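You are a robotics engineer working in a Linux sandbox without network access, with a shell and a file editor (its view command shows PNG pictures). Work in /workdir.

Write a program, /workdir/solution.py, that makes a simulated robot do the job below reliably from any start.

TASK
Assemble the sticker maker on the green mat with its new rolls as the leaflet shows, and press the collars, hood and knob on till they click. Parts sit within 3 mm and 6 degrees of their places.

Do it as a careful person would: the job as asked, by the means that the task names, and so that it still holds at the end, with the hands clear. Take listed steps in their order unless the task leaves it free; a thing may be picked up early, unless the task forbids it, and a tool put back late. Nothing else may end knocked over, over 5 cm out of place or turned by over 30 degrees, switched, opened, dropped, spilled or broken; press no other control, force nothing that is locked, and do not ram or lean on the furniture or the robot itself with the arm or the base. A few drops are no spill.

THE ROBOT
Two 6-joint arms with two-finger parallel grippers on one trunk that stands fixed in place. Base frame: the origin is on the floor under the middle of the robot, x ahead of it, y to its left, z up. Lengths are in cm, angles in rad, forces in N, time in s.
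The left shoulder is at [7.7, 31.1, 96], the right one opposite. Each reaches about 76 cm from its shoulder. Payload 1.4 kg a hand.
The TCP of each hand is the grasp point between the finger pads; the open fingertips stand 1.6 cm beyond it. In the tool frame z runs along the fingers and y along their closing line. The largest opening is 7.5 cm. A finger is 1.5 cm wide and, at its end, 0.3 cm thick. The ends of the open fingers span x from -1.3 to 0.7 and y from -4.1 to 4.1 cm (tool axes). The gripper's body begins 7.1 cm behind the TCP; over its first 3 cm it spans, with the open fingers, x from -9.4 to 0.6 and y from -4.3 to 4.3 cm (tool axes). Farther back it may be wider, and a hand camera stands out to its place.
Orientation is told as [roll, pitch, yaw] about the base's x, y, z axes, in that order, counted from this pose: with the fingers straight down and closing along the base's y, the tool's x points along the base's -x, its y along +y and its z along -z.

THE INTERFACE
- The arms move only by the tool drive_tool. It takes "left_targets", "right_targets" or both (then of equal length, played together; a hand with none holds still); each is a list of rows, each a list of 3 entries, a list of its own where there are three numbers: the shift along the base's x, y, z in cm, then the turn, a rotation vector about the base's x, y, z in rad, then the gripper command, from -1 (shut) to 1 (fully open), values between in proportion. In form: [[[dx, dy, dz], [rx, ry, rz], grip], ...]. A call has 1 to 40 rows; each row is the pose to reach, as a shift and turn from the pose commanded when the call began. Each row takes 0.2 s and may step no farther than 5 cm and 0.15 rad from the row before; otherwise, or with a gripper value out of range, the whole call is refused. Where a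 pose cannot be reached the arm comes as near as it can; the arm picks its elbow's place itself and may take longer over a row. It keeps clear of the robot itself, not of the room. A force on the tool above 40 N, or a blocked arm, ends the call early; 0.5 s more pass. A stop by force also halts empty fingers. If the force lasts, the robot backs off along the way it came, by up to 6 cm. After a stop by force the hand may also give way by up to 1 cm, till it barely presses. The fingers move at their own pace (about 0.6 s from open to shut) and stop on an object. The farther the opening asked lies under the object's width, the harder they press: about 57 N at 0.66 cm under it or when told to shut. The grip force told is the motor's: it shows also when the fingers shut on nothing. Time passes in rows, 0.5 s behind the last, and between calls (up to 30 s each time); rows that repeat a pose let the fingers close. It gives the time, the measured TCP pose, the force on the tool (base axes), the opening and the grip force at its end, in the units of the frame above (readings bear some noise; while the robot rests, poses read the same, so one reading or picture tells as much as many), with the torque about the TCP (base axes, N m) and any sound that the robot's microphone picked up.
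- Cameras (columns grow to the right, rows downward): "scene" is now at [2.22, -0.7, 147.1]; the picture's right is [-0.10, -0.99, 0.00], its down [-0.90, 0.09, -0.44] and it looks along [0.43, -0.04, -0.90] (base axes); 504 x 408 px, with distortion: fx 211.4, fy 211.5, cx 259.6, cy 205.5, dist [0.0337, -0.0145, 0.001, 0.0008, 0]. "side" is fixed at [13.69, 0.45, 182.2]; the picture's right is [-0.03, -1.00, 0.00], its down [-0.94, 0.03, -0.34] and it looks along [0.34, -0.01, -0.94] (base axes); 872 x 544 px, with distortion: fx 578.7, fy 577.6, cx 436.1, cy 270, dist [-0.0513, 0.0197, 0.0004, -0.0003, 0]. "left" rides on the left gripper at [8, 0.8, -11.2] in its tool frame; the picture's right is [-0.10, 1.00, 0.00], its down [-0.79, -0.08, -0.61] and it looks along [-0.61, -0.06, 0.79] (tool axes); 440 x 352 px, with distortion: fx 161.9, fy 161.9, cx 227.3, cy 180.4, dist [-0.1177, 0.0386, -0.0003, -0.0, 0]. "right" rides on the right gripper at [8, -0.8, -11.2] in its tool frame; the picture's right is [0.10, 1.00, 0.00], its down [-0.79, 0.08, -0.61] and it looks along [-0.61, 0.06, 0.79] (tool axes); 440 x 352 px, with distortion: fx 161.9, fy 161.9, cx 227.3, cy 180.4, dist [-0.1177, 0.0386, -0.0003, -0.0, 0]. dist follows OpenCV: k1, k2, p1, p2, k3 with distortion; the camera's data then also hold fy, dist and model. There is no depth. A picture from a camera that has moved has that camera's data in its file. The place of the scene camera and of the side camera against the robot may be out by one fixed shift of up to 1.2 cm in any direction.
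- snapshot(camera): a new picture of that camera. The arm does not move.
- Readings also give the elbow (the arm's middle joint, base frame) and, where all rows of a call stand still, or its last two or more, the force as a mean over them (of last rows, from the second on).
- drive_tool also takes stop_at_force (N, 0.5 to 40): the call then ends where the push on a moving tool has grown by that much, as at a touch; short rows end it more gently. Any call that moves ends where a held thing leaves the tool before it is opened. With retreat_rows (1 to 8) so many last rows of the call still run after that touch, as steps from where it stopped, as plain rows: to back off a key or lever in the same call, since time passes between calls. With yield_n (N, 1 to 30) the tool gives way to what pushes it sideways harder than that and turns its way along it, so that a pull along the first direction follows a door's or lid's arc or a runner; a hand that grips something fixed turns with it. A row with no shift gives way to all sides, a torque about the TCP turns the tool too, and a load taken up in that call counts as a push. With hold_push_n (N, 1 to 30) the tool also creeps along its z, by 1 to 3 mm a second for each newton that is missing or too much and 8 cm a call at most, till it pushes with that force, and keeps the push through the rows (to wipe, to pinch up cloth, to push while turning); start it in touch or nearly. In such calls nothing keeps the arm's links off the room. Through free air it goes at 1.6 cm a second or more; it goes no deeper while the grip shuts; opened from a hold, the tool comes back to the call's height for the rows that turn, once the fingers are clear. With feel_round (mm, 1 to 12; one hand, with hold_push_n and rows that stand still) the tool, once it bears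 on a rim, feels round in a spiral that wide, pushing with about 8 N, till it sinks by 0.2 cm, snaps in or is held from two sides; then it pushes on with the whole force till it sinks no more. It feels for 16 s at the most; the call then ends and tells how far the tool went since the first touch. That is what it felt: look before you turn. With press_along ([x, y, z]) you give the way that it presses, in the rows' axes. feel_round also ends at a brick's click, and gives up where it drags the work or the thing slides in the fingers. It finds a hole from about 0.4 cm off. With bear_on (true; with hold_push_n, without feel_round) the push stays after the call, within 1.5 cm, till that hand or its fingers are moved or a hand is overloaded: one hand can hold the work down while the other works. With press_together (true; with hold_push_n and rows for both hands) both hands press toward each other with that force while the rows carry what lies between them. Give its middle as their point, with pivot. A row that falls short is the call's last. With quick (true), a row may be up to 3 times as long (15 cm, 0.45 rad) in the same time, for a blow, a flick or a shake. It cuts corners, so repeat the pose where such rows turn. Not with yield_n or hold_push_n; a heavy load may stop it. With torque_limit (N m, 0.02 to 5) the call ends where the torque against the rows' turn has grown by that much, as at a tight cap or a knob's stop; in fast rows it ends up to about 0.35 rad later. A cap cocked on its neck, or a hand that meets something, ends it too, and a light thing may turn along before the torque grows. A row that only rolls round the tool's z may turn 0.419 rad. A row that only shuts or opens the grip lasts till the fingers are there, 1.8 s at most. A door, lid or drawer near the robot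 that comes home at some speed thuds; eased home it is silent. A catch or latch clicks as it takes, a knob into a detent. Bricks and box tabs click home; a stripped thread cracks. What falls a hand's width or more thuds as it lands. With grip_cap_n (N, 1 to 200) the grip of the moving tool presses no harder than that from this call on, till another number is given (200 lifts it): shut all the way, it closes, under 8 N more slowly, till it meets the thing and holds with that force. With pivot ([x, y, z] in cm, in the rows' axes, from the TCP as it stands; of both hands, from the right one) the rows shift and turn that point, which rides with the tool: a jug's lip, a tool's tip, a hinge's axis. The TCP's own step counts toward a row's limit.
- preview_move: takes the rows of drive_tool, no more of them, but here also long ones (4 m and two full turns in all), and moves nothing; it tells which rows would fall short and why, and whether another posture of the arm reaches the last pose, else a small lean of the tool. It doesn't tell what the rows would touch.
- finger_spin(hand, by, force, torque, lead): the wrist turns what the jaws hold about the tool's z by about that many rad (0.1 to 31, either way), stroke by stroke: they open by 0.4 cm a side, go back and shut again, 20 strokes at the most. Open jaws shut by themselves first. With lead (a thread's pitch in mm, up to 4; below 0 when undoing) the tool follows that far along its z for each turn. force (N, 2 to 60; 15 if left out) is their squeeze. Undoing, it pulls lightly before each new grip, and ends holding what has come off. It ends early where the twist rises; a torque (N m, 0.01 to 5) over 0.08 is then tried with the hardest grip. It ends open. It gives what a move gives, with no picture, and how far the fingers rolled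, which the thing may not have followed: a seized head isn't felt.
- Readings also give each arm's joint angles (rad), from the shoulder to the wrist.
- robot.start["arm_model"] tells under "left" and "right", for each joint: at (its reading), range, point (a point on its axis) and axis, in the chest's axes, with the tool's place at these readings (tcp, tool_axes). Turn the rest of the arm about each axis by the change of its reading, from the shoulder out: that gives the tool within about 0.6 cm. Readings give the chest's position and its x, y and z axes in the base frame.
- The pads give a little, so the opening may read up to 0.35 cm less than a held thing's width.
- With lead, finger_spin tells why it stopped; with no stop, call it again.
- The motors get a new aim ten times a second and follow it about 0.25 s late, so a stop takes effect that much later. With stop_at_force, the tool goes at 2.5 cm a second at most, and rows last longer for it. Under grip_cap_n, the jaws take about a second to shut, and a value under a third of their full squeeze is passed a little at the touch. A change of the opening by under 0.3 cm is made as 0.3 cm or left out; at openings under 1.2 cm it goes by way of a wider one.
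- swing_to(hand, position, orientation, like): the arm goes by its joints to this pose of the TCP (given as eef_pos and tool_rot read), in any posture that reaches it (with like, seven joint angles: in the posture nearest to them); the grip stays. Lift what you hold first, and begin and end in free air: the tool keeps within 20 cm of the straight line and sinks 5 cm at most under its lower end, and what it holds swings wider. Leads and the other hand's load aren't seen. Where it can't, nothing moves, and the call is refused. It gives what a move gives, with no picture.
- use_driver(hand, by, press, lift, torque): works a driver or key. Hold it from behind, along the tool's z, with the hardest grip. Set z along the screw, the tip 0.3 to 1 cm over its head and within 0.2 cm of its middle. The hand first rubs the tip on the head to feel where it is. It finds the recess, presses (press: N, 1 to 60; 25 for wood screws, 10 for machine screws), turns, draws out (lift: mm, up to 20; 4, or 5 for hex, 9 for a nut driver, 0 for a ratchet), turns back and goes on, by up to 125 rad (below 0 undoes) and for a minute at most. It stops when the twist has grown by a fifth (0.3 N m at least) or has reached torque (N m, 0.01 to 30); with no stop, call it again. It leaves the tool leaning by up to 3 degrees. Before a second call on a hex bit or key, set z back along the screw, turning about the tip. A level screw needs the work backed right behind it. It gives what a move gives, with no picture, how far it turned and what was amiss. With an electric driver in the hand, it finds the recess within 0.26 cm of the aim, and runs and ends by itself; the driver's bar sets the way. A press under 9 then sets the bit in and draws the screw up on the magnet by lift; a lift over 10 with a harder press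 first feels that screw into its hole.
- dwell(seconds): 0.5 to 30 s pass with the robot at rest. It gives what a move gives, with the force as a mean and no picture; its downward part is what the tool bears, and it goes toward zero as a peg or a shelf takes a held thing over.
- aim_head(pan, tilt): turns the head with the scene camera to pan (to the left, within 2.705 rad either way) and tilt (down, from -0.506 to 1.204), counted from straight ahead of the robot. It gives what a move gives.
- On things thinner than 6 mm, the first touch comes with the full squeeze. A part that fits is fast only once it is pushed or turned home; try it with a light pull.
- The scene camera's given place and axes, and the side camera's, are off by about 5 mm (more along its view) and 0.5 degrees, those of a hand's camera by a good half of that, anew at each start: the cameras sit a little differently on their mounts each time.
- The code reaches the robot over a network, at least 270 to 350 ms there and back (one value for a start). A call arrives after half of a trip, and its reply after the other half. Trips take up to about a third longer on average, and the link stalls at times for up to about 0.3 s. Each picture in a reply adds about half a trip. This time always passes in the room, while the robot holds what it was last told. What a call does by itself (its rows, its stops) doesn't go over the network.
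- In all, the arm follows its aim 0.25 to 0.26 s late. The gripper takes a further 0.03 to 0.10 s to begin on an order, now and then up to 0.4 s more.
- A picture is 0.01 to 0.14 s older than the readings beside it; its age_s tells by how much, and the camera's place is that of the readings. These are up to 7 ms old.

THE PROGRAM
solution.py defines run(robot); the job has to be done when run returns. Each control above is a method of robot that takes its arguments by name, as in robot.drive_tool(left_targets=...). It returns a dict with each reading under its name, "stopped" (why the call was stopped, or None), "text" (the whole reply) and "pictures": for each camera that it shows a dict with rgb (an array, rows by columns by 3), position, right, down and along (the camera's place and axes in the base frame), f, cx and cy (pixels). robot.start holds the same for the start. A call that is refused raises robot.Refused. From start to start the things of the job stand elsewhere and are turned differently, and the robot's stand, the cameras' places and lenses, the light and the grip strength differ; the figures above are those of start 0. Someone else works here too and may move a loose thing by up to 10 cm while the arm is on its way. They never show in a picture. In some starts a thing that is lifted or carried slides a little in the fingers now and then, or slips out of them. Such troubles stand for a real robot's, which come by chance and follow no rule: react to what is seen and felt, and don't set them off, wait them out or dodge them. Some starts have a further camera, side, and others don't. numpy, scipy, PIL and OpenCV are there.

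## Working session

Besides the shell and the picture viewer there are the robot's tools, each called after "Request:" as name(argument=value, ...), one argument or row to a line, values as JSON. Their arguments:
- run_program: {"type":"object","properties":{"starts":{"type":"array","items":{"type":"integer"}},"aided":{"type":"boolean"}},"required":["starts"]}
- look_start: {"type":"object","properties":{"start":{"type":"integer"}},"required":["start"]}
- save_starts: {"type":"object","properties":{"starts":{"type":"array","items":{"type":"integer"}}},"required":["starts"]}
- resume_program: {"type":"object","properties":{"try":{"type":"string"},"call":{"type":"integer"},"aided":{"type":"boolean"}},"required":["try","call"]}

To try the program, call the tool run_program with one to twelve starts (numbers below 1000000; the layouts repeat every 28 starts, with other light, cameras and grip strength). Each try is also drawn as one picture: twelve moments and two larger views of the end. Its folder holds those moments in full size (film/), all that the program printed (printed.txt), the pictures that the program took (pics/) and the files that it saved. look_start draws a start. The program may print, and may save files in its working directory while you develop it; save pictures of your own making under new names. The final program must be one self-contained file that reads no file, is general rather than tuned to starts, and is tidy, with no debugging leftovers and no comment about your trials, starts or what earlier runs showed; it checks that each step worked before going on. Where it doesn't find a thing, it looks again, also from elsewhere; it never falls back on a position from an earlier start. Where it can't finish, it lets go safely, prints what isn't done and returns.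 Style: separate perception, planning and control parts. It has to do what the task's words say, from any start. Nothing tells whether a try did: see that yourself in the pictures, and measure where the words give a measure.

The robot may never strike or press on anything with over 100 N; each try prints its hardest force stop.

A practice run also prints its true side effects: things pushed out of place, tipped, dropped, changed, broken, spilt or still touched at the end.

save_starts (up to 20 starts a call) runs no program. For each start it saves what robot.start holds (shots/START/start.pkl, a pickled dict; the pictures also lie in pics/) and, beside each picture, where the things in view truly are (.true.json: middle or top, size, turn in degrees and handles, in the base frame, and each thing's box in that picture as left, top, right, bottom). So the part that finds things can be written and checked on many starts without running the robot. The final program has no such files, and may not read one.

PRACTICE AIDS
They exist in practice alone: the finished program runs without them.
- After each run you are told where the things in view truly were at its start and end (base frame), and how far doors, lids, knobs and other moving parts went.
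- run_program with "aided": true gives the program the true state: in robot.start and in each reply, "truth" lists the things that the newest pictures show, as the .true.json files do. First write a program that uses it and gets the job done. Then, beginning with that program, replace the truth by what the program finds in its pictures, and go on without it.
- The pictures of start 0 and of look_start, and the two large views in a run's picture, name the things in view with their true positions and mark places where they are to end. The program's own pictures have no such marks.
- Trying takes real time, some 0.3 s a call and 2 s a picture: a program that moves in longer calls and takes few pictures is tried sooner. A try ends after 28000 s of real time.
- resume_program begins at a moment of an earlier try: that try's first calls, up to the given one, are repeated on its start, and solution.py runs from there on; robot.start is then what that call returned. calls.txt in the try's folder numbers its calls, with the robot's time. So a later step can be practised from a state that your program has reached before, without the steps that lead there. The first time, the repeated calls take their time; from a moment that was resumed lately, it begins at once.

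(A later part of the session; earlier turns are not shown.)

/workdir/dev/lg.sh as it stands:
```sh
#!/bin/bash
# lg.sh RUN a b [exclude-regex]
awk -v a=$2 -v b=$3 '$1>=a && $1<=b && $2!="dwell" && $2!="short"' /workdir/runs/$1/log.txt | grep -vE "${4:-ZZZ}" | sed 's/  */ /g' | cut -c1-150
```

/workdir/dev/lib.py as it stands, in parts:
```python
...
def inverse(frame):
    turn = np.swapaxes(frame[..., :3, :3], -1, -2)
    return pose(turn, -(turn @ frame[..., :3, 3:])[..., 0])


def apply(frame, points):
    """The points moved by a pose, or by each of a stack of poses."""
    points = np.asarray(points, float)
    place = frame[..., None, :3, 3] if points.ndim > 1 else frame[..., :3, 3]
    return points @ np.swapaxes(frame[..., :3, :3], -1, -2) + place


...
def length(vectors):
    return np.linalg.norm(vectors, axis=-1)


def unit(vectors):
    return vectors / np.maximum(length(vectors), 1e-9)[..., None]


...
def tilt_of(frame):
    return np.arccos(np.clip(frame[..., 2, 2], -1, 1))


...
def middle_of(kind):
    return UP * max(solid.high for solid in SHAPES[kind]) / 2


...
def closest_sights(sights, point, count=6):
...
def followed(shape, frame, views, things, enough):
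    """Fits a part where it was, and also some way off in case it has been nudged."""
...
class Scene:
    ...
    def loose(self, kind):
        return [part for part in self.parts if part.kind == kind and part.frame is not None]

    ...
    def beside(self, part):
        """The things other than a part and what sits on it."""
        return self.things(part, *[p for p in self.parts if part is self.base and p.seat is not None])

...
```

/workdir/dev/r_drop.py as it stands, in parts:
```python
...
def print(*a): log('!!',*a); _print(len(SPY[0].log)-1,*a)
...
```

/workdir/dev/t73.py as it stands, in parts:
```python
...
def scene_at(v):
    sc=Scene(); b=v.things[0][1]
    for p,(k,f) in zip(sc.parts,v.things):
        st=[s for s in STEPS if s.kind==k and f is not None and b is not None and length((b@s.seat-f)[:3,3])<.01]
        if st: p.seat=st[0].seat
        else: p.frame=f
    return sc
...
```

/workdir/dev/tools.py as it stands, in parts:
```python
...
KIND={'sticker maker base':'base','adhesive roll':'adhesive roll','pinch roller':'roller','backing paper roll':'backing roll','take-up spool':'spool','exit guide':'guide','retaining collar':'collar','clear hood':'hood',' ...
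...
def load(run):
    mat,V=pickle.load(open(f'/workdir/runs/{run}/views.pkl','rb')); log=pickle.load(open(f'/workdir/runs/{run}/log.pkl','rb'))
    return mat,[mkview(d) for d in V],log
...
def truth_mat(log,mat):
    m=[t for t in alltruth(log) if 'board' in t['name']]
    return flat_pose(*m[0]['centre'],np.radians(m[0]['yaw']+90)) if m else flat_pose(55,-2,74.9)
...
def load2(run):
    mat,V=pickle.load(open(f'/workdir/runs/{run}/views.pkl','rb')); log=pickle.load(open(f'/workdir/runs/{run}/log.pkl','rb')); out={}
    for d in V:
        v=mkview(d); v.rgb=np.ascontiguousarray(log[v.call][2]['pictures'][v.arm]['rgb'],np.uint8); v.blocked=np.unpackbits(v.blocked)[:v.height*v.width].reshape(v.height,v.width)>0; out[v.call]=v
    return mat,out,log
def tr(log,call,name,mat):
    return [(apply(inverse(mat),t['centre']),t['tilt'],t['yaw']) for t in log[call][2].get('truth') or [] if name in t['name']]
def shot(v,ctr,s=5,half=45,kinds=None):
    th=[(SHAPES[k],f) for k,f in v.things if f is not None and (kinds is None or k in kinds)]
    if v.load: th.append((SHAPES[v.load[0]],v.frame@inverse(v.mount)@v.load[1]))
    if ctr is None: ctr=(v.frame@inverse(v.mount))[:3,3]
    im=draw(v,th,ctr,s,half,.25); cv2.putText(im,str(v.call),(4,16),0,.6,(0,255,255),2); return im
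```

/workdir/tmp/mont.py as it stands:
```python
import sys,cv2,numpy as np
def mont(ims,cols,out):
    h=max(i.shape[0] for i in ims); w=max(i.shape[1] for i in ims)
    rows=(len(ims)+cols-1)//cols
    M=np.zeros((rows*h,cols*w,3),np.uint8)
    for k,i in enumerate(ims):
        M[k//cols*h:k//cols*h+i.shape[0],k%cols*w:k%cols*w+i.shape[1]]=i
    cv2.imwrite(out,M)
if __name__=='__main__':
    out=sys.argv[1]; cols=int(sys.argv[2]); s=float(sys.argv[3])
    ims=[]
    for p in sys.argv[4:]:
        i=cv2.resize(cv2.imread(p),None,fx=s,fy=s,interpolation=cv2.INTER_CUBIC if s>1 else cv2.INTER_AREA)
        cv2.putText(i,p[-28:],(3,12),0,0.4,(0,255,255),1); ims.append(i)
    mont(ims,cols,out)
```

```bash
cd /workdir/dev; ./lg.sh 045_start41 80 185 "inhand" | head -50; grep -c short ../runs/045_start41/log.txt; echo; ./lg.sh 045_start45 30 125 "inhand" | head -40; sed -n 405,440p ../solution.py
```

```text
 82 refit adhesive roll [0.0 -0.2 0.0 | -0.0 -0.0 -0.0] 0.86 n122 T(-0.6 0.5 -0.0 t0/0) 
 89 LEG knob right c9.2 w3.3 take y3 p10 [-16.35 -16.09] t25 put y-10 p-15 [-12. 4.] t0 relay
 91 refit knob [-0.8 0.2 -0.6 | 0.6 3.5 0.3] 0.71 n244 T(0.6 -0.1 -0.1 t25/22) 
 93 refit knob [0.4 0.5 0.3 | 2.0 -1.7 0.8] 0.68 n247 T(0.4 -0.3 -0.3 t25/23) 
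 97 refit knob [0.5 0.5 0.0 | 1.7 -1.4 0.7] 0.66 n245 T(0.0 -0.5 -0.2 t25/25) 
 99 refit knob [2.7 -0.5 -0.6 | -1.5 -5.8 -1.2] 0.65 n232 T(-1.8 -0.3 0.8 t25/31) 
 101 !! Note: the hand does not get to the knob.
 102 LEG knob left c9.5 w3.3 take y-168 p-15 [-16.06 -16.02] t31 put y-50 p15 [-12. 4.] t0 relay
 107 !! Note: the left hand does not get where it should.
 108 LEG knob left c9.8 w3.3 take y21 p9 [-16.06 -16.02] t31 put y-120 p-20 [-12. 4.] t0 relay
 111 refit knob [0.3 -0.1 -0.3 | -0.2 0.3 -0.1] 0.66 n229 T(-2.1 -0.3 1.1 t25/30) 
 113 refit knob [0.4 0.2 0.1 | 0.6 -1.3 0.3] 0.65 n224 T(-2.4 -0.4 1.1 t25/32) 
 117 refit knob [1.9 -0.1 0.8 | -0.5 -6.8 -0.8] 0.62 n213 T(-3.4 -0.4 0.9 t25/38) 
 119 !! Note: the hand does not get to the knob.
 120 LEG knob right c11.0 w3.3 take y19 p12 [-15.8 -16.02] t38 put y-40 p-25 [-12. 4.] t0 relay
 123 refit knob [0.4 0.1 0.4 | 0.3 -1.9 0.2] 0.61 n196 T(-3.6 -0.5 0.7 t25/40) 
 125 refit knob [0.4 0.4 -0.8 | 0.9 1.0 0.8] 0.61 n188 T(-4.1 -0.7 1.4 t25/39) 
 129 refit knob [0.2 0.8 -0.5 | 2.3 0.5 1.9] 0.63 n182 T(-4.4 -1.0 1.8 t25/39) 
 132 refit knob [-0.6 1.8 0.6 | 4.6 0.5 3.8] 0.60 n211 T(-3.9 -1.9 1.4 t25/40) 
 134 !! Note: the hand does not get to the knob.
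 135 LEG knob left c11.2 w3.3 take y-139 p-11 [-15.77 -15.71] t40 put y-50 p25 [-12. 4.] t0 relay
 139 !! Note: the left hand does not get where it should.
 140 LEG knob left c11.6 w3.3 take y33 p14 [-15.77 -15.71] t40 put y-130 p-25 [-12. 4.] t0 relay
 143 refit knob [-0.2 0.3 1.4 | 1.7 -3.0 0.4] 0.60 n192 T(-3.4 -2.0 0.3 t25/43) 
 145 refit knob [0.5 0.2 -0.6 | 0.2 0.1 0.3] 0.59 n198 T(-3.9 -2.1 1.0 t25/43) 
 149 !! Note: the hand does not get to the knob.
 150 LEG knob right c11.7 w3.3 take y33 p22 [-15.74 -15.66] t43 put y-40 p-20 [-12. 4.] t0 relay
 153 refit knob [-0.1 0.1 0.3 | 0.7 -0.4 0.5] 0.56 n213 T(-3.8 -2.0 0.7 t25/44) 
 155 refit knob [0.1 -0.1 -0.2 | -0.2 0.3 -0.1] 0.52 n216 T(-3.9 -2.0 0.9 t25/44) 
 157 !! Note: the hand does not get to the knob.
 158 LEG knob left c12.4 w3.3 take y-146 p12 [-15.74 -15.66] t44 put y10 p55 [-12. 4.] t0 relay
 162 refit knob [-0.5 -0.2 0.6 | -0.2 0.1 -0.1] 0.52 n219 T(-3.4 -1.8 0.3 t25/44) 
 164 refit knob [-0.0 -0.0 -0.0 | -0.2 0.1 -0.1] 0.52 n219 T(-3.4 -1.8 0.3 t25/43) 
 169 refit knob [0.2 0.1 -0.3 | 0.0 0.2 0.1] 0.54 n207 T(-3.6 -1.9 0.6 t25/43) 
 169 grasp [1.4 0.2 0.1 | 0.1 -0.0 0.1]
 171 held [0.5 0.0 2.9 | 0.0 -0.9 0.0] [0.0 0.4 0.0 | 1.4 -0.0 -1.9] 3.26
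 185 refit knob [4.1 0.7 0.0 | -0.0 -0.0 0.0] 0.68 n63 T(-0.2 0.6 -0.0 t0/0) 
 185 LEG roller right c4.8 w2.0 take y37 p15 [-13.38 -10.21] t0 put y30 p15 [2.72 0.67] t0 
26

 39 LEG roller right c16.7 w2.0 take y0 p-5 [-16.55 0.12] t90 put y-45 p-5 [ -6.66 -17.34] t90 relay
 42 refit roller [-0.0 0.1 0.0 | 0.0 -0.0 0.5] 0.51 n209 T(-0.5 0.9 0.0 t90/90) 
 44 refit roller [0.1 0.2 -0.0 | 0.0 -0.0 0.9] 0.47 n171 T(-0.6 1.0 0.0 t90/90) 
 51 refit roller [0.0 0.0 0.0 | 0.0 0.0 0.0] 0.00 n0 T(-0.6 1.0 0.0 t90/90) OFFGRID
 51 !! Note: the roller is not to be seen from here.
 52 LEG roller left c16.9 w2.0 take y2 p-5 [-16.54 0.16] t90 put y-90 p-5 [-10. 0.1] t90 relay
 55 refit roller [-0.3 0.2 0.0 | 0.0 -0.0 -0.7] 0.42 n160 T(-0.3 0.6 0.0 t90/90) 
 57 refit roller [-0.0 -0.0 -0.0 | 0.0 -0.0 -1.1] 0.28 n132 T(-0.3 0.3 0.0 t90/90) 
 57 !! Note: the roller is not where it was.
 70 LEG roller right c18.5 w2.0 take y1 p5 [-16.54 0.1 ] t90 put y-45 p5 [ -6.66 -17.34] t90 relay
 73 refit roller [-0.0 0.1 -0.0 | 0.0 -0.0 0.2] 0.52 n171 T(-0.6 1.2 0.0 t90/90) 
 77 refit roller [0.0 0.0 0.0 | 0.0 0.0 0.0] 0.00 n0 T(-0.6 1.2 0.0 t90/90) OFFGRID
 77 !! Note: the roller is not to be seen from here.
 78 LEG roller left c18.6 w2.0 take y1 p5 [-16.54 0.12] t90 put y-45 p5 [ 9.34 12.66] t90 relay
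 81 refit roller [-0.0 0.0 -0.0 | 0.0 -0.0 -0.0] 0.52 n171 T(-0.6 1.2 0.0 t90/90) 
 83 refit roller [-0.0 0.0 -0.0 | 0.0 -0.0 0.0] 0.52 n171 T(-0.6 1.2 0.0 t90/90) 
 88 refit roller [0.0 0.0 0.0 | 0.0 0.0 0.0] 0.00 n0 T(-0.6 1.2 0.0 t90/90) OFFGRID
 88 !! Note: the roller is not to be seen from here.
 89 LEG roller left c19.3 w2.0 take y1 p-25 [-16.54 0.12] t90 put y45 p-25 [-6.66 23.34] t90 relay
 91 refit roller [-0.0 -0.1 -0.0 | 0.0 -0.0 -0.6] 0.50 n234 T(-0.6 1.1 0.0 t90/90) 
 93 refit roller [-0.1 0.2 -0.0 | 0.0 -0.0 -0.3] 0.50 n248 T(-0.5 0.8 0.0 t90/90) 
 96 refit roller [-0.1 0.4 -0.0 | 0.0 -0.0 -0.1] 0.51 n256 T(-0.4 0.4 0.0 t90/90) 
 96 grasp [-0.1 -0.3 -0.5 | -0.1 0.0 -0.0]
 98 held [-0.3 0.0 -0.0 | 0.0 -0.0 0.0] [-0.1 -1.6 -0.0 | 2.1 0.0 -4.5] 1.91
 109 refit roller [0.5 -0.6 -0.0 | 0.0 -0.0 -0.5] 0.56 n61 T(-0.4 0.3 0.0 t90/90) 
 115 LEG roller right c11.9 w2.0 take y44 p55 [-6.61 23.29] t90 put y140 p-35 [-10. -14.] t0 relay
 118 refit roller [-0.1 0.0 -0.0 | 0.0 -0.0 0.2] 0.60 n245 T(-0.2 0.4 0.0 t90/90) 
 120 refit roller [-0.1 -0.0 -0.0 | 0.0 -0.0 0.1] 0.61 n234 T(-0.1 0.4 0.0 t90/90) 
 123 refit roller [0.1 0.2 -0.0 | 0.0 -0.0 0.3] 0.61 n203 T(-0.2 0.3 0.1 t90/90) 
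 123 grasp [0.1 0.6 0.6 | 0.2 0.5 0.5]
 125 held [-3.8 -0.0 6.2 | -0.5 0.6 0.8] [-0.0 -2.4 0.1 | 3.3 -0.0 2.3] 1.87
    usable = (out[:, 2] < -.25 * length(out)) & (abs(normal[every, along]) < .25)
    if usable.sum() < 40:
        return GridFit(frame, 0., 0, np.full(6, 9.))
    slope = out[:, :2] / np.maximum(-out[:, 2:], 1e-3)
    vote = weight * usable / (1 + (slope ** 2).sum(1))
    seed = slope[np.argmin(length(slope - np.average(slope, 0, vote)) + 1e3 * ~usable)]
    far = length(slope - seed) * eye[2]
    vote = vote * np.exp(-(far / 6) ** 2)
    heights = eye[2] + np.arange(-height_doubt, height_doubt, .1)
    waves = np.stack([np.exp(2j * np.pi / GRID_STEP * np.outer(heights, slope[across == k, k]))
                      @ vote[across == k] for k in (0, 1)], 1)
    best = np.argmax(abs(waves).sum(1))
    eye[2] = heights[best]
    eye[:2] += wrapped(GRID_ORIGIN - np.angle(waves[best]) * GRID_STEP / (2 * np.pi) - eye[:2], GRID_STEP)
    direction, prior, total = np.eye(3)[along], np.diag([0, 0, 1., 300, 300, 300]), np.zeros(6)
    for scale, radius in ((3, 5), (2, 6), (1.5, 8), (1, 11), (1, 15), (1, 22), (.7, 40), (.5, 99), (.4, 99), (.4, 99)):
        out = rays @ turn.T
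        hit = (eye - out * (eye[2] / np.minimum(out[:, 2], -1e-3))[:, None])[every, across]
        line = np.zeros(rays.shape)
        line[every, across] = hit - wrapped(hit - GRID_ORIGIN[across], GRID_STEP)
        plane = np.cross(line - eye, direction)
        size = length(plane)[:, None]
        miss = (plane / size * out).sum(1) * focal
        jac = np.c_[np.cross(out, direction), np.cross(out, plane)] / size * focal
        trust = weight * usable * (far < radius) / (1 + (miss / scale) ** 2) ** 2
        information = jac.T @ (jac * trust[:, None]) + 1e-3 * np.eye(6)
        step = np.linalg.solve(information + prior, -jac.T @ (trust * miss) - prior @ total)
        total += step
        eye, turn = eye + step[:3], rotation(step[3:]) @ turn
    count = int(((abs(miss) < .7) & usable).sum())
    return GridFit(pose(turn, eye), count / usable.sum(), count, .3 * np.sqrt(np.diag(np.linalg.inv(information))))


def cell_costs(view, frame, shifts):
    """How badly the mat's edges in the picture go with each shift of the camera by whole cells."""
    rows, columns = (a.ravel() for a in np.mgrid[2:view.height:4, 2:view.width:4])
```

```bash
cd /workdir/dev; cat > ta.py <<'EOF'
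from tools import *
mat,V,log=load2('045_start41')
print([c for c in V if 82<c<135])
ims=[shot(V[c],[-16.3,-16.1,0.3],7,28,['knob']) for c in V if 82<c<135][:12]
cv2.imwrite('/workdir/tmp/a.png',np.vstack([np.hstack(ims[i:i+4]) for i in (0,4,8)]))
EOF
python ta.py; sed -n 120,200p ../src/30_shapes.py
```

```text
[85, 87, 89, 91, 93, 97, 99, 111, 113, 117, 123, 125, 129, 132]


def hides(shape, points, eye, inset=.03):
    """Which points lie behind the shape as seen from the eye, all in the shape's frame."""
    far = length(eye - points)
    way = (eye - points) / far[:, None]
    way = np.where(abs(way) < 1e-9, 1e-9, way)
    hidden = np.zeros(len(points), bool)
    for solid in shape:
        if solid.high == solid.low:
            continue
        span = (np.array([solid.low + inset, solid.high - inset]) - points[:, 2:]) / way[:, 2:]
        enter, leave, offset = span.min(1), span.max(1), points[:, :2] - solid[:2]
        if isinstance(solid, Cylinder):
            a, b = (way[:, :2] ** 2).sum(1), (offset * way[:, :2]).sum(1)
            root = b * b - a * ((offset ** 2).sum(1) - (solid.radius - inset) ** 2)
            half = np.sqrt(np.maximum(root, 0))
            enter = np.maximum(enter, (-b - half) / a)
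            leave = np.where(root > 0, np.minimum(leave, (-b + half) / a), -1)
        else:
            for k in (0, 1):
                span = (np.array([-1, 1]) * (solid[2 + k] - inset) - offset[:, k:k + 1]) / way[:, k:k + 1]
                enter, leave = np.maximum(enter, span.min(1)), np.minimum(leave, span.max(1))
        hidden |= (leave > np.maximum(enter, 0)) & (enter < far)
    return hidden


def covered(points, eye, others, inset=-.1):
    """Which points are hidden by any of the other things, given as (shape, pose)."""
    hidden = np.zeros(len(points), bool)
    for shape, frame in others:
        back = inverse(frame)
        hidden |= hides(shape, apply(back, points), apply(back, eye), inset)
    return hidden


Fit = namedtuple('Fit', 'frame support count spread')
ON_MAT = np.array([1., 1., .01, .002, .002, .3])
ANY_POSE = np.array([1., 1., 1., .4, .4, .3])


def fit_edges(shape, frame, views, doubt=ON_MAT, others=(), reaches=(3, 2, 1.5, 1.5), step=.25):
    """Refines a pose so that the shape's edges lie on edges in the views.

    The doubt tells how far the pose may shift and turn. The support is the share of the
    visible edge points that lie on an edge in the end.
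    """
    start, prior = frame, np.diag(1 / np.asarray(doubt) ** 2)
    for reach in reaches:
        jacs, misses, weights = [], [], []
        for view in views:
            eye = apply(inverse(frame), view.eye)
            local, along = edge_points(shape, eye, step)
            world = apply(frame, local)
            uv = view.project(world)
            seen = view.shows(uv) & ((world - view.eye) @ view.frame[:3, 2] > 3)
            seen[seen] = ~hides(shape, local[seen], eye) & ~covered(world[seen], view.eye, others)
            if seen.sum() < 4:
                continue
            world, uv = world[seen], uv[seen]
            tangents = (view.project(world + .02 * along[seen] @ frame[:3, :3].T) - uv) / .02
            normals = unit(tangents)[:, ::-1] * [1, -1]
            offsets, change = profiles(view.rgb.astype(np.float32), uv, normals, reach)
            miss, height = best_peaks(offsets, length(change), np.exp(-.85 * (offsets[1:-1] / reach) ** 2))
            slope = np.array([((view.project(world + .01 * e) - uv) * normals).sum(1) for e in np.eye(3)]).T / .01
            jacs.append(np.c_[slope, np.cross(world - frame[:3, 3], slope)])
            misses.append(miss)
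            weights.append(np.c_[np.clip((height - 3) / 22, 0, 1), np.minimum(length(tangents) * step / 2, 1)])
        if not jacs:
            return Fit(frame, 0., 0, np.asarray(doubt, float))
        jac, miss, (clear, share) = np.vstack(jacs), np.concatenate(misses), np.vstack(weights).T
        twist, gone = np.zeros(6), twist_between(start, frame)
        for scale in (.6, .45, .3, .3, .3):
            left = miss - jac @ twist
            trust = 6 * clear * share / (1 + (left / (scale * reach)) ** 2)
            information = jac.T @ (jac * trust[:, None]) + prior
            twist = np.linalg.solve(information, jac.T @ (trust * miss) - prior @ gone)
        frame = twisted(frame, twist)
    support = np.average(np.sqrt(clear) * np.exp(-(left / .7) ** 2), weights=share)
    return Fit(frame, support, share.sum(), np.sqrt(np.diag(np.linalg.inv(information))))
```

View /workdir/tmp/a.png

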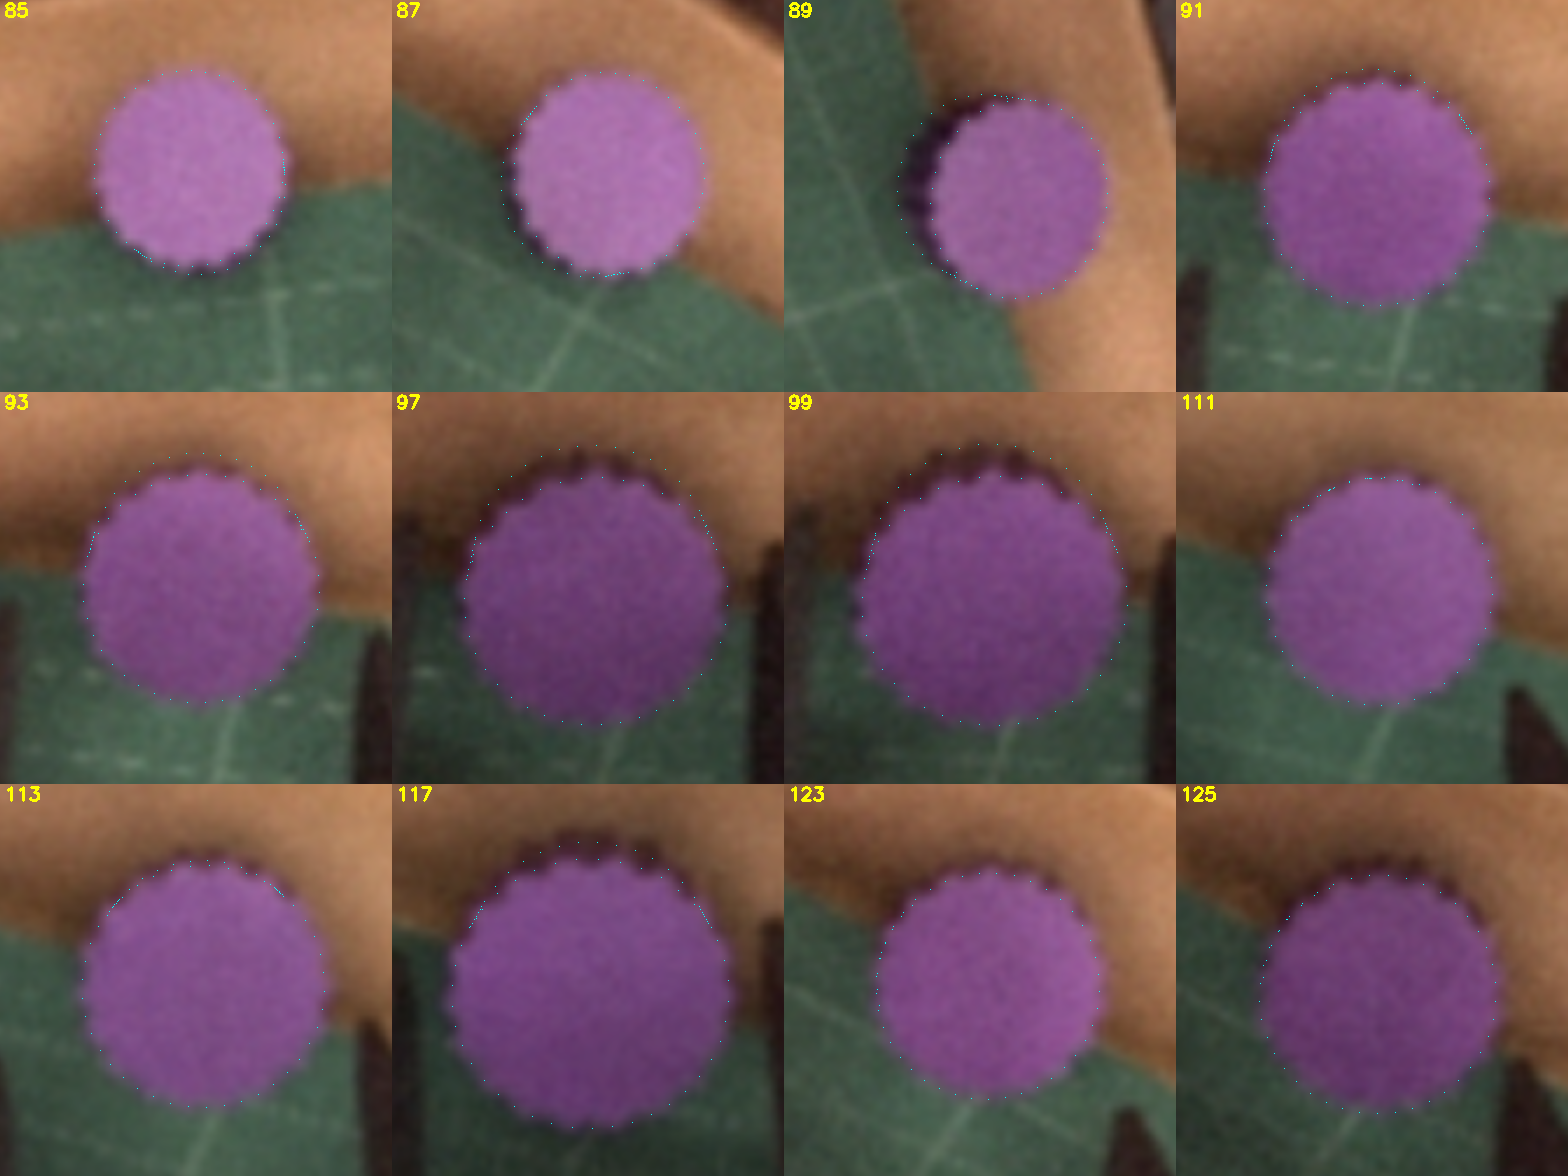

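```bash
cd /workdir/dev; cat > t74.py <<'EOF'
from tools import *
from t73 import scene_at,prep
import re
def unlike(sights,point,first,count,pool=9):
    views=[first]; rest=[v for v,_ in closest_sights(sights,point,pool)]
    for _ in range(min(count,len(rest))):
        def apart(v): return min(length(unit(v.eye-point)-unit(o.eye-point)) for o in views)/length(v.eye-point)
        views.append(max(rest,key=apart))
    return views
def one(run):
    L=open('/workdir/runs/%s/log.txt'%run).read().split('\n'); ch={}
    for l in L:
        m=re.search(r'^ *(\d+) +refit (\D+?) \[.* t(\d+)/(\d+)\)',l)
        if m and 8<int(m[3])<70 and 8<int(m[4])<70: ch.setdefault((m[2],round(int(m[3])/5)),[]).append(int(m[1]))
    if not ch: return []
    mat,V,log=load2(run); Mt=truth_mat(log,mat); out=[]
    name={v:k for k,v in KIND.items()}
    for (kind,_),calls in ch.items():
        v0=V[calls[0]]; sc=scene_at(v0); ps=[p for p in sc.loose(kind) if .1<tilt_of(p.frame)<1.3]
        if not ps: continue
        p=min(ps,key=lambda p:length(p.frame[:3,3]-v0.eye)); ot=sc.beside(p)
        T=tr(log,calls[0],name[kind],Mt); T=min(T,key=lambda t:length(t[0]-p.frame[:3,3]))
        # earliest call at which the part was there
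        c0=calls[0]
        for c in sorted([c for c in V if c<calls[0]],reverse=True):
            t=tr(log,c,name[kind],Mt)
            if V[c].load and V[c].load[0]==kind: break
            c0=c
        row=[]
        for mode in range(4):
            f=p.frame; E=[]
            for c in calls:
                v=V[c]
                if not v.on_grid: continue
                ea=[(V[k],V[k].blocked) for k in V if c0<=k<c and V[k].on_grid]
                vs=[v]+[x for x,_ in closest_sights(ea,f[:3,3],3)] if mode==0 else unlike(ea,f[:3,3],v,3,99 if mode==2 else 9) if mode<3 else unlike(ea,f[:3,3],v,4,99)
                fit=followed(p.shape,f,vs,ot,.45); f=fit.frame
                T=min(tr(log,c,name[kind],Mt) or [T],key=lambda t:length(t[0]-f[:3,3]))
                E.append((length(apply(f,middle_of(kind))-T[0])*10,abs(np.degrees(tilt_of(f))-T[1]),fit.support))
            E=np.array(E); row+=[E[:,0].max(),E[:,1].max(),E[:,2].min()]
        out.append((run,kind,len(calls),np.array(row)))
    return out
from multiprocessing import Pool
runs=[os.path.basename(d) for d in sorted(glob.glob('/workdir/runs/04[2-5]_*'))]
R=sum(Pool(2).map(one,runs),[])
for r in R: print(*r)
print(np.mean([r[3] for r in R],0))
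EOF
time python t74.py
```

```text
042_start13 adhesive roll 3 [0.7  0.21 0.85 0.71 0.46 0.84 0.72 0.42 0.85 0.66 0.23 0.86]
042_start13 knob 3 [0.71 2.21 0.65 0.67 1.34 0.74 0.69 1.12 0.71 0.66 0.94 0.7 ]
042_start16 backing roll 3 [0.69 0.1  0.83 0.78 0.31 0.82 0.7  0.34 0.82 0.78 0.3  0.81]
042_start3 collar 5 [0.77 0.76 0.73 0.69 0.79 0.71 0.69 0.79 0.71 0.67 0.7  0.69]
042_start9 knob 5 [2.05 6.13 0.61 0.9  2.65 0.62 0.98 0.89 0.68 0.95 0.34 0.65]
043_start16 backing roll 3 [0.72 0.27 0.82 0.74 0.09 0.8  0.75 0.09 0.78 0.74 0.1  0.79]
043_start19 adhesive roll 3 [3.02 0.39 0.84 3.23 0.59 0.81 3.25 0.59 0.78 3.24 0.46 0.79]
043_start20 collar 10 [1.   6.77 0.63 0.59 1.37 0.63 0.67 0.5  0.58 0.59 0.39 0.65]
043_start23 collar 3 [1.77 3.95 0.78 1.82 2.63 0.7  1.85 2.89 0.7  1.79 2.71 0.72]
043_start24 backing roll 3 [0.86 0.28 0.79 0.78 0.62 0.77 0.78 0.62 0.75 0.78 0.62 0.75]
043_start27 adhesive roll 3 [0.9  0.71 0.74 0.78 0.4  0.74 0.78 0.4  0.74 0.74 0.44 0.75]
043_start27 knob 10 [5.17 4.45 0.41 1.6  1.64 0.56 4.06 4.   0.24 4.06 2.79 0.47]
044_start28 collar 3 [1.09 3.02 0.77 0.34 0.89 0.73 1.12 3.08 0.72 1.12 3.08 0.72]
044_start29 backing roll 3 [1.   1.07 0.78 1.02 1.05 0.77 1.08 1.05 0.76 1.09 1.05 0.76]
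044_start29 knob 3 [0.96 5.48 0.63 0.52 0.75 0.73 0.48 1.47 0.71 0.58 1.31 0.71]
044_start30 adhesive roll 3 [1.85 0.36 0.68 1.82 0.48 0.7  1.8  0.47 0.69 1.82 0.47 0.69]
044_start31 collar 16 [1.59 2.05 0.66 1.41 2.23 0.63 1.41 2.32 0.65 1.4  1.73 0.64]
044_start32 adhesive roll 3 [0.38 0.15 0.77 0.25 0.45 0.75 0.26 0.67 0.74 0.26 0.67 0.74]
044_start34 adhesive roll 3 [0.56 0.28 0.64 0.55 0.23 0.64 0.55 0.23 0.64 0.55 0.18 0.65]
044_start37 knob 5 [1.67 3.4  0.56 1.06 2.44 0.61 0.94 0.27 0.67 0.94 0.35 0.64]
045_start40 knob 4 [0.7  6.72 0.69 0.57 0.96 0.7  0.51 1.1  0.69 0.53 1.09 0.69]
045_start41 adhesive roll 3 [0.66 0.28 0.77 0.73 0.55 0.75 0.73 0.44 0.75 0.73 0.44 0.75]
045_start41 knob 18 [ 4.87 19.05  0.52  1.17  1.32  0.62  1.14  5.16  0.63  0.94  2.82  0.65]
045_start43 adhesive roll 3 [2.11 0.24 0.74 2.14 0.4  0.74 2.34 0.49 0.74 2.32 0.46 0.76]
045_start43 backing roll 3 [1.78 0.76 0.81 1.79 0.77 0.81 1.8  0.7  0.81 1.81 0.8  0.81]
045_start43 collar 7 [1.28 4.01 0.62 1.27 3.19 0.68 2.31 4.55 0.64 1.29 4.53 0.65]
045_start44 backing roll 3 [0.67 0.2  0.79 0.66 0.16 0.79 0.64 0.16 0.79 0.67 0.18 0.78]
045_start46 collar 3 [1.33 4.61 0.66 1.03 1.59 0.69 1.13 2.3  0.63 1.13 2.3  0.66]
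045_start46 knob 3 [0.98 0.82 0.63 0.61 0.26 0.61 1.07 0.4  0.57 1.07 0.4  0.57]
045_start47 adhesive roll 3 [3.04 0.49 0.7  3.12 0.56 0.67 3.25 0.66 0.67 3.12 0.59 0.67]
[1.5  2.64 0.7  1.11 1.04 0.71 1.28 1.27 0.7  1.24 1.08 0.71]
real	0m39.505s
user	1m6.092s
sys	0m1.628s
```

```bash
cd /workdir/dev; grep -n "def block_trunk" -A14 ../src/20_camera.py; cat > ta.py <<'EOF'
from tools import *
mat,V,log=load2('045_start45')
ims=[]
for c in (44,51,57,77,83,96):
    v=V[c]; im=v.rgb[...,::-1].copy(); im[v.blocked]=im[v.blocked]//2+np.uint8([0,0,90]); cv2.putText(im,str(c),(4,16),0,.6,(0,255,255),2); ims.append(im)
    print(c,apply(mat,v.eye),apply(mat,(v.frame@inverse(v.mount))[:3,3]))
cv2.imwrite('/workdir/tmp/a.png',np.vstack([np.hstack(ims[i:i+3]) for i in (0,3)]))
EOF
python ta.py; ./lg.sh 045_start46 135 175 inhand | head -24
```

```text
121:    def block_trunk(self):
122-        """Marks the pixels that the robot's trunk covers."""
123-        rows, columns = np.mgrid[0:self.height:4, 0:self.width:4]
124-        rays = self.rays(np.c_[columns.ravel(), rows.ravel()]) @ self.told[:3, :3].T
125-        x, _, z = self.told[:3, 3]
126-        crossing = x + rays[:, 0] * min(TRUNK_TOP - z, 0) / np.minimum(rays[:, 2], -1e-3)
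127-        hidden = (crossing < TRUNK_FRONT + .8).reshape(rows.shape)
128-        self.blocked |= hidden.repeat(4, 0).repeat(4, 1)[:self.height, :self.width]
129-
130-
131-def finger_outline(opening):
132-    """Points on both fingers' outlines, with the outline's direction and its outward side."""
133-    rows = [np.r_[FINGER_TIP, 0, 1, 0, 0, 0, 1]] * 3
134-    for line, outward in ((FINGER_BACK, 1), (FINGER_SLANT, -1)):
135-        for a, b in zip(line[:-1], line[1:]):
44 [13.85  3.1  90.4 ] [20.87  3.72 78.19]
51 [13.95  2.99 88.25] [20.96  3.82 76.05]
57 [13.81  4.56 90.14] [20.96  3.88 78.66]
77 [11.65  2.94 89.34] [20.7   3.78 78.56]
83 [11.68  4.6  88.57] [20.72  3.87 78.52]
96 [18.53  4.81 89.28] [21.32  3.97 76.05]
 139 refit collar [0.5 0.0 -0.2 | 0.2 -1.1 -0.2] 0.66 n184 T(-1.0 -0.3 -0.9 t44/39) 
 141 grasp [1.1 -0.6 4.6 | 0.0 -0.5 -0.1]
 143 held [-6.1 -0.0 -1.5 | 0.1 -4.9 0.0] [0.0 2.1 0.0 | 0.5 -0.0 -1.4] 2.22
 155 refit collar [0.0 0.0 0.0 | 0.0 0.0 0.0] 0.00 n0 T(-3.3 -1.8 0.2 t0/0) 
 155 !! Note: the collar is not to be seen from here.
 162 LEG knob right c11.3 w3.3 take y4 p18 [-16.14 6.64] t28 put y20 p-10 [-12. -16.] t0 relay
 165 refit knob [0.3 -0.1 -0.0 | -0.7 -0.7 -0.4] 0.65 n241 T(-0.5 -0.4 -0.1 t29/29) 
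 167 refit knob [0.1 0.1 -0.0 | 0.1 -0.2 0.1] 0.64 n243 T(-0.6 -0.4 -0.1 t29/29) 
 170 refit knob [0.3 0.3 -0.1 | 0.7 -0.6 0.4] 0.63 n245 T(-0.8 -0.5 0.1 t29/30) 
 170 grasp [-0.7 -0.9 -0.6 | 0.8 -0.2 0.6]
 172 held [0.5 -0.0 1.9 | 0.0 0.7 -0.1] [-0.0 -0.4 0.0 | 0.8 -0.0 0.1] 3.28
```

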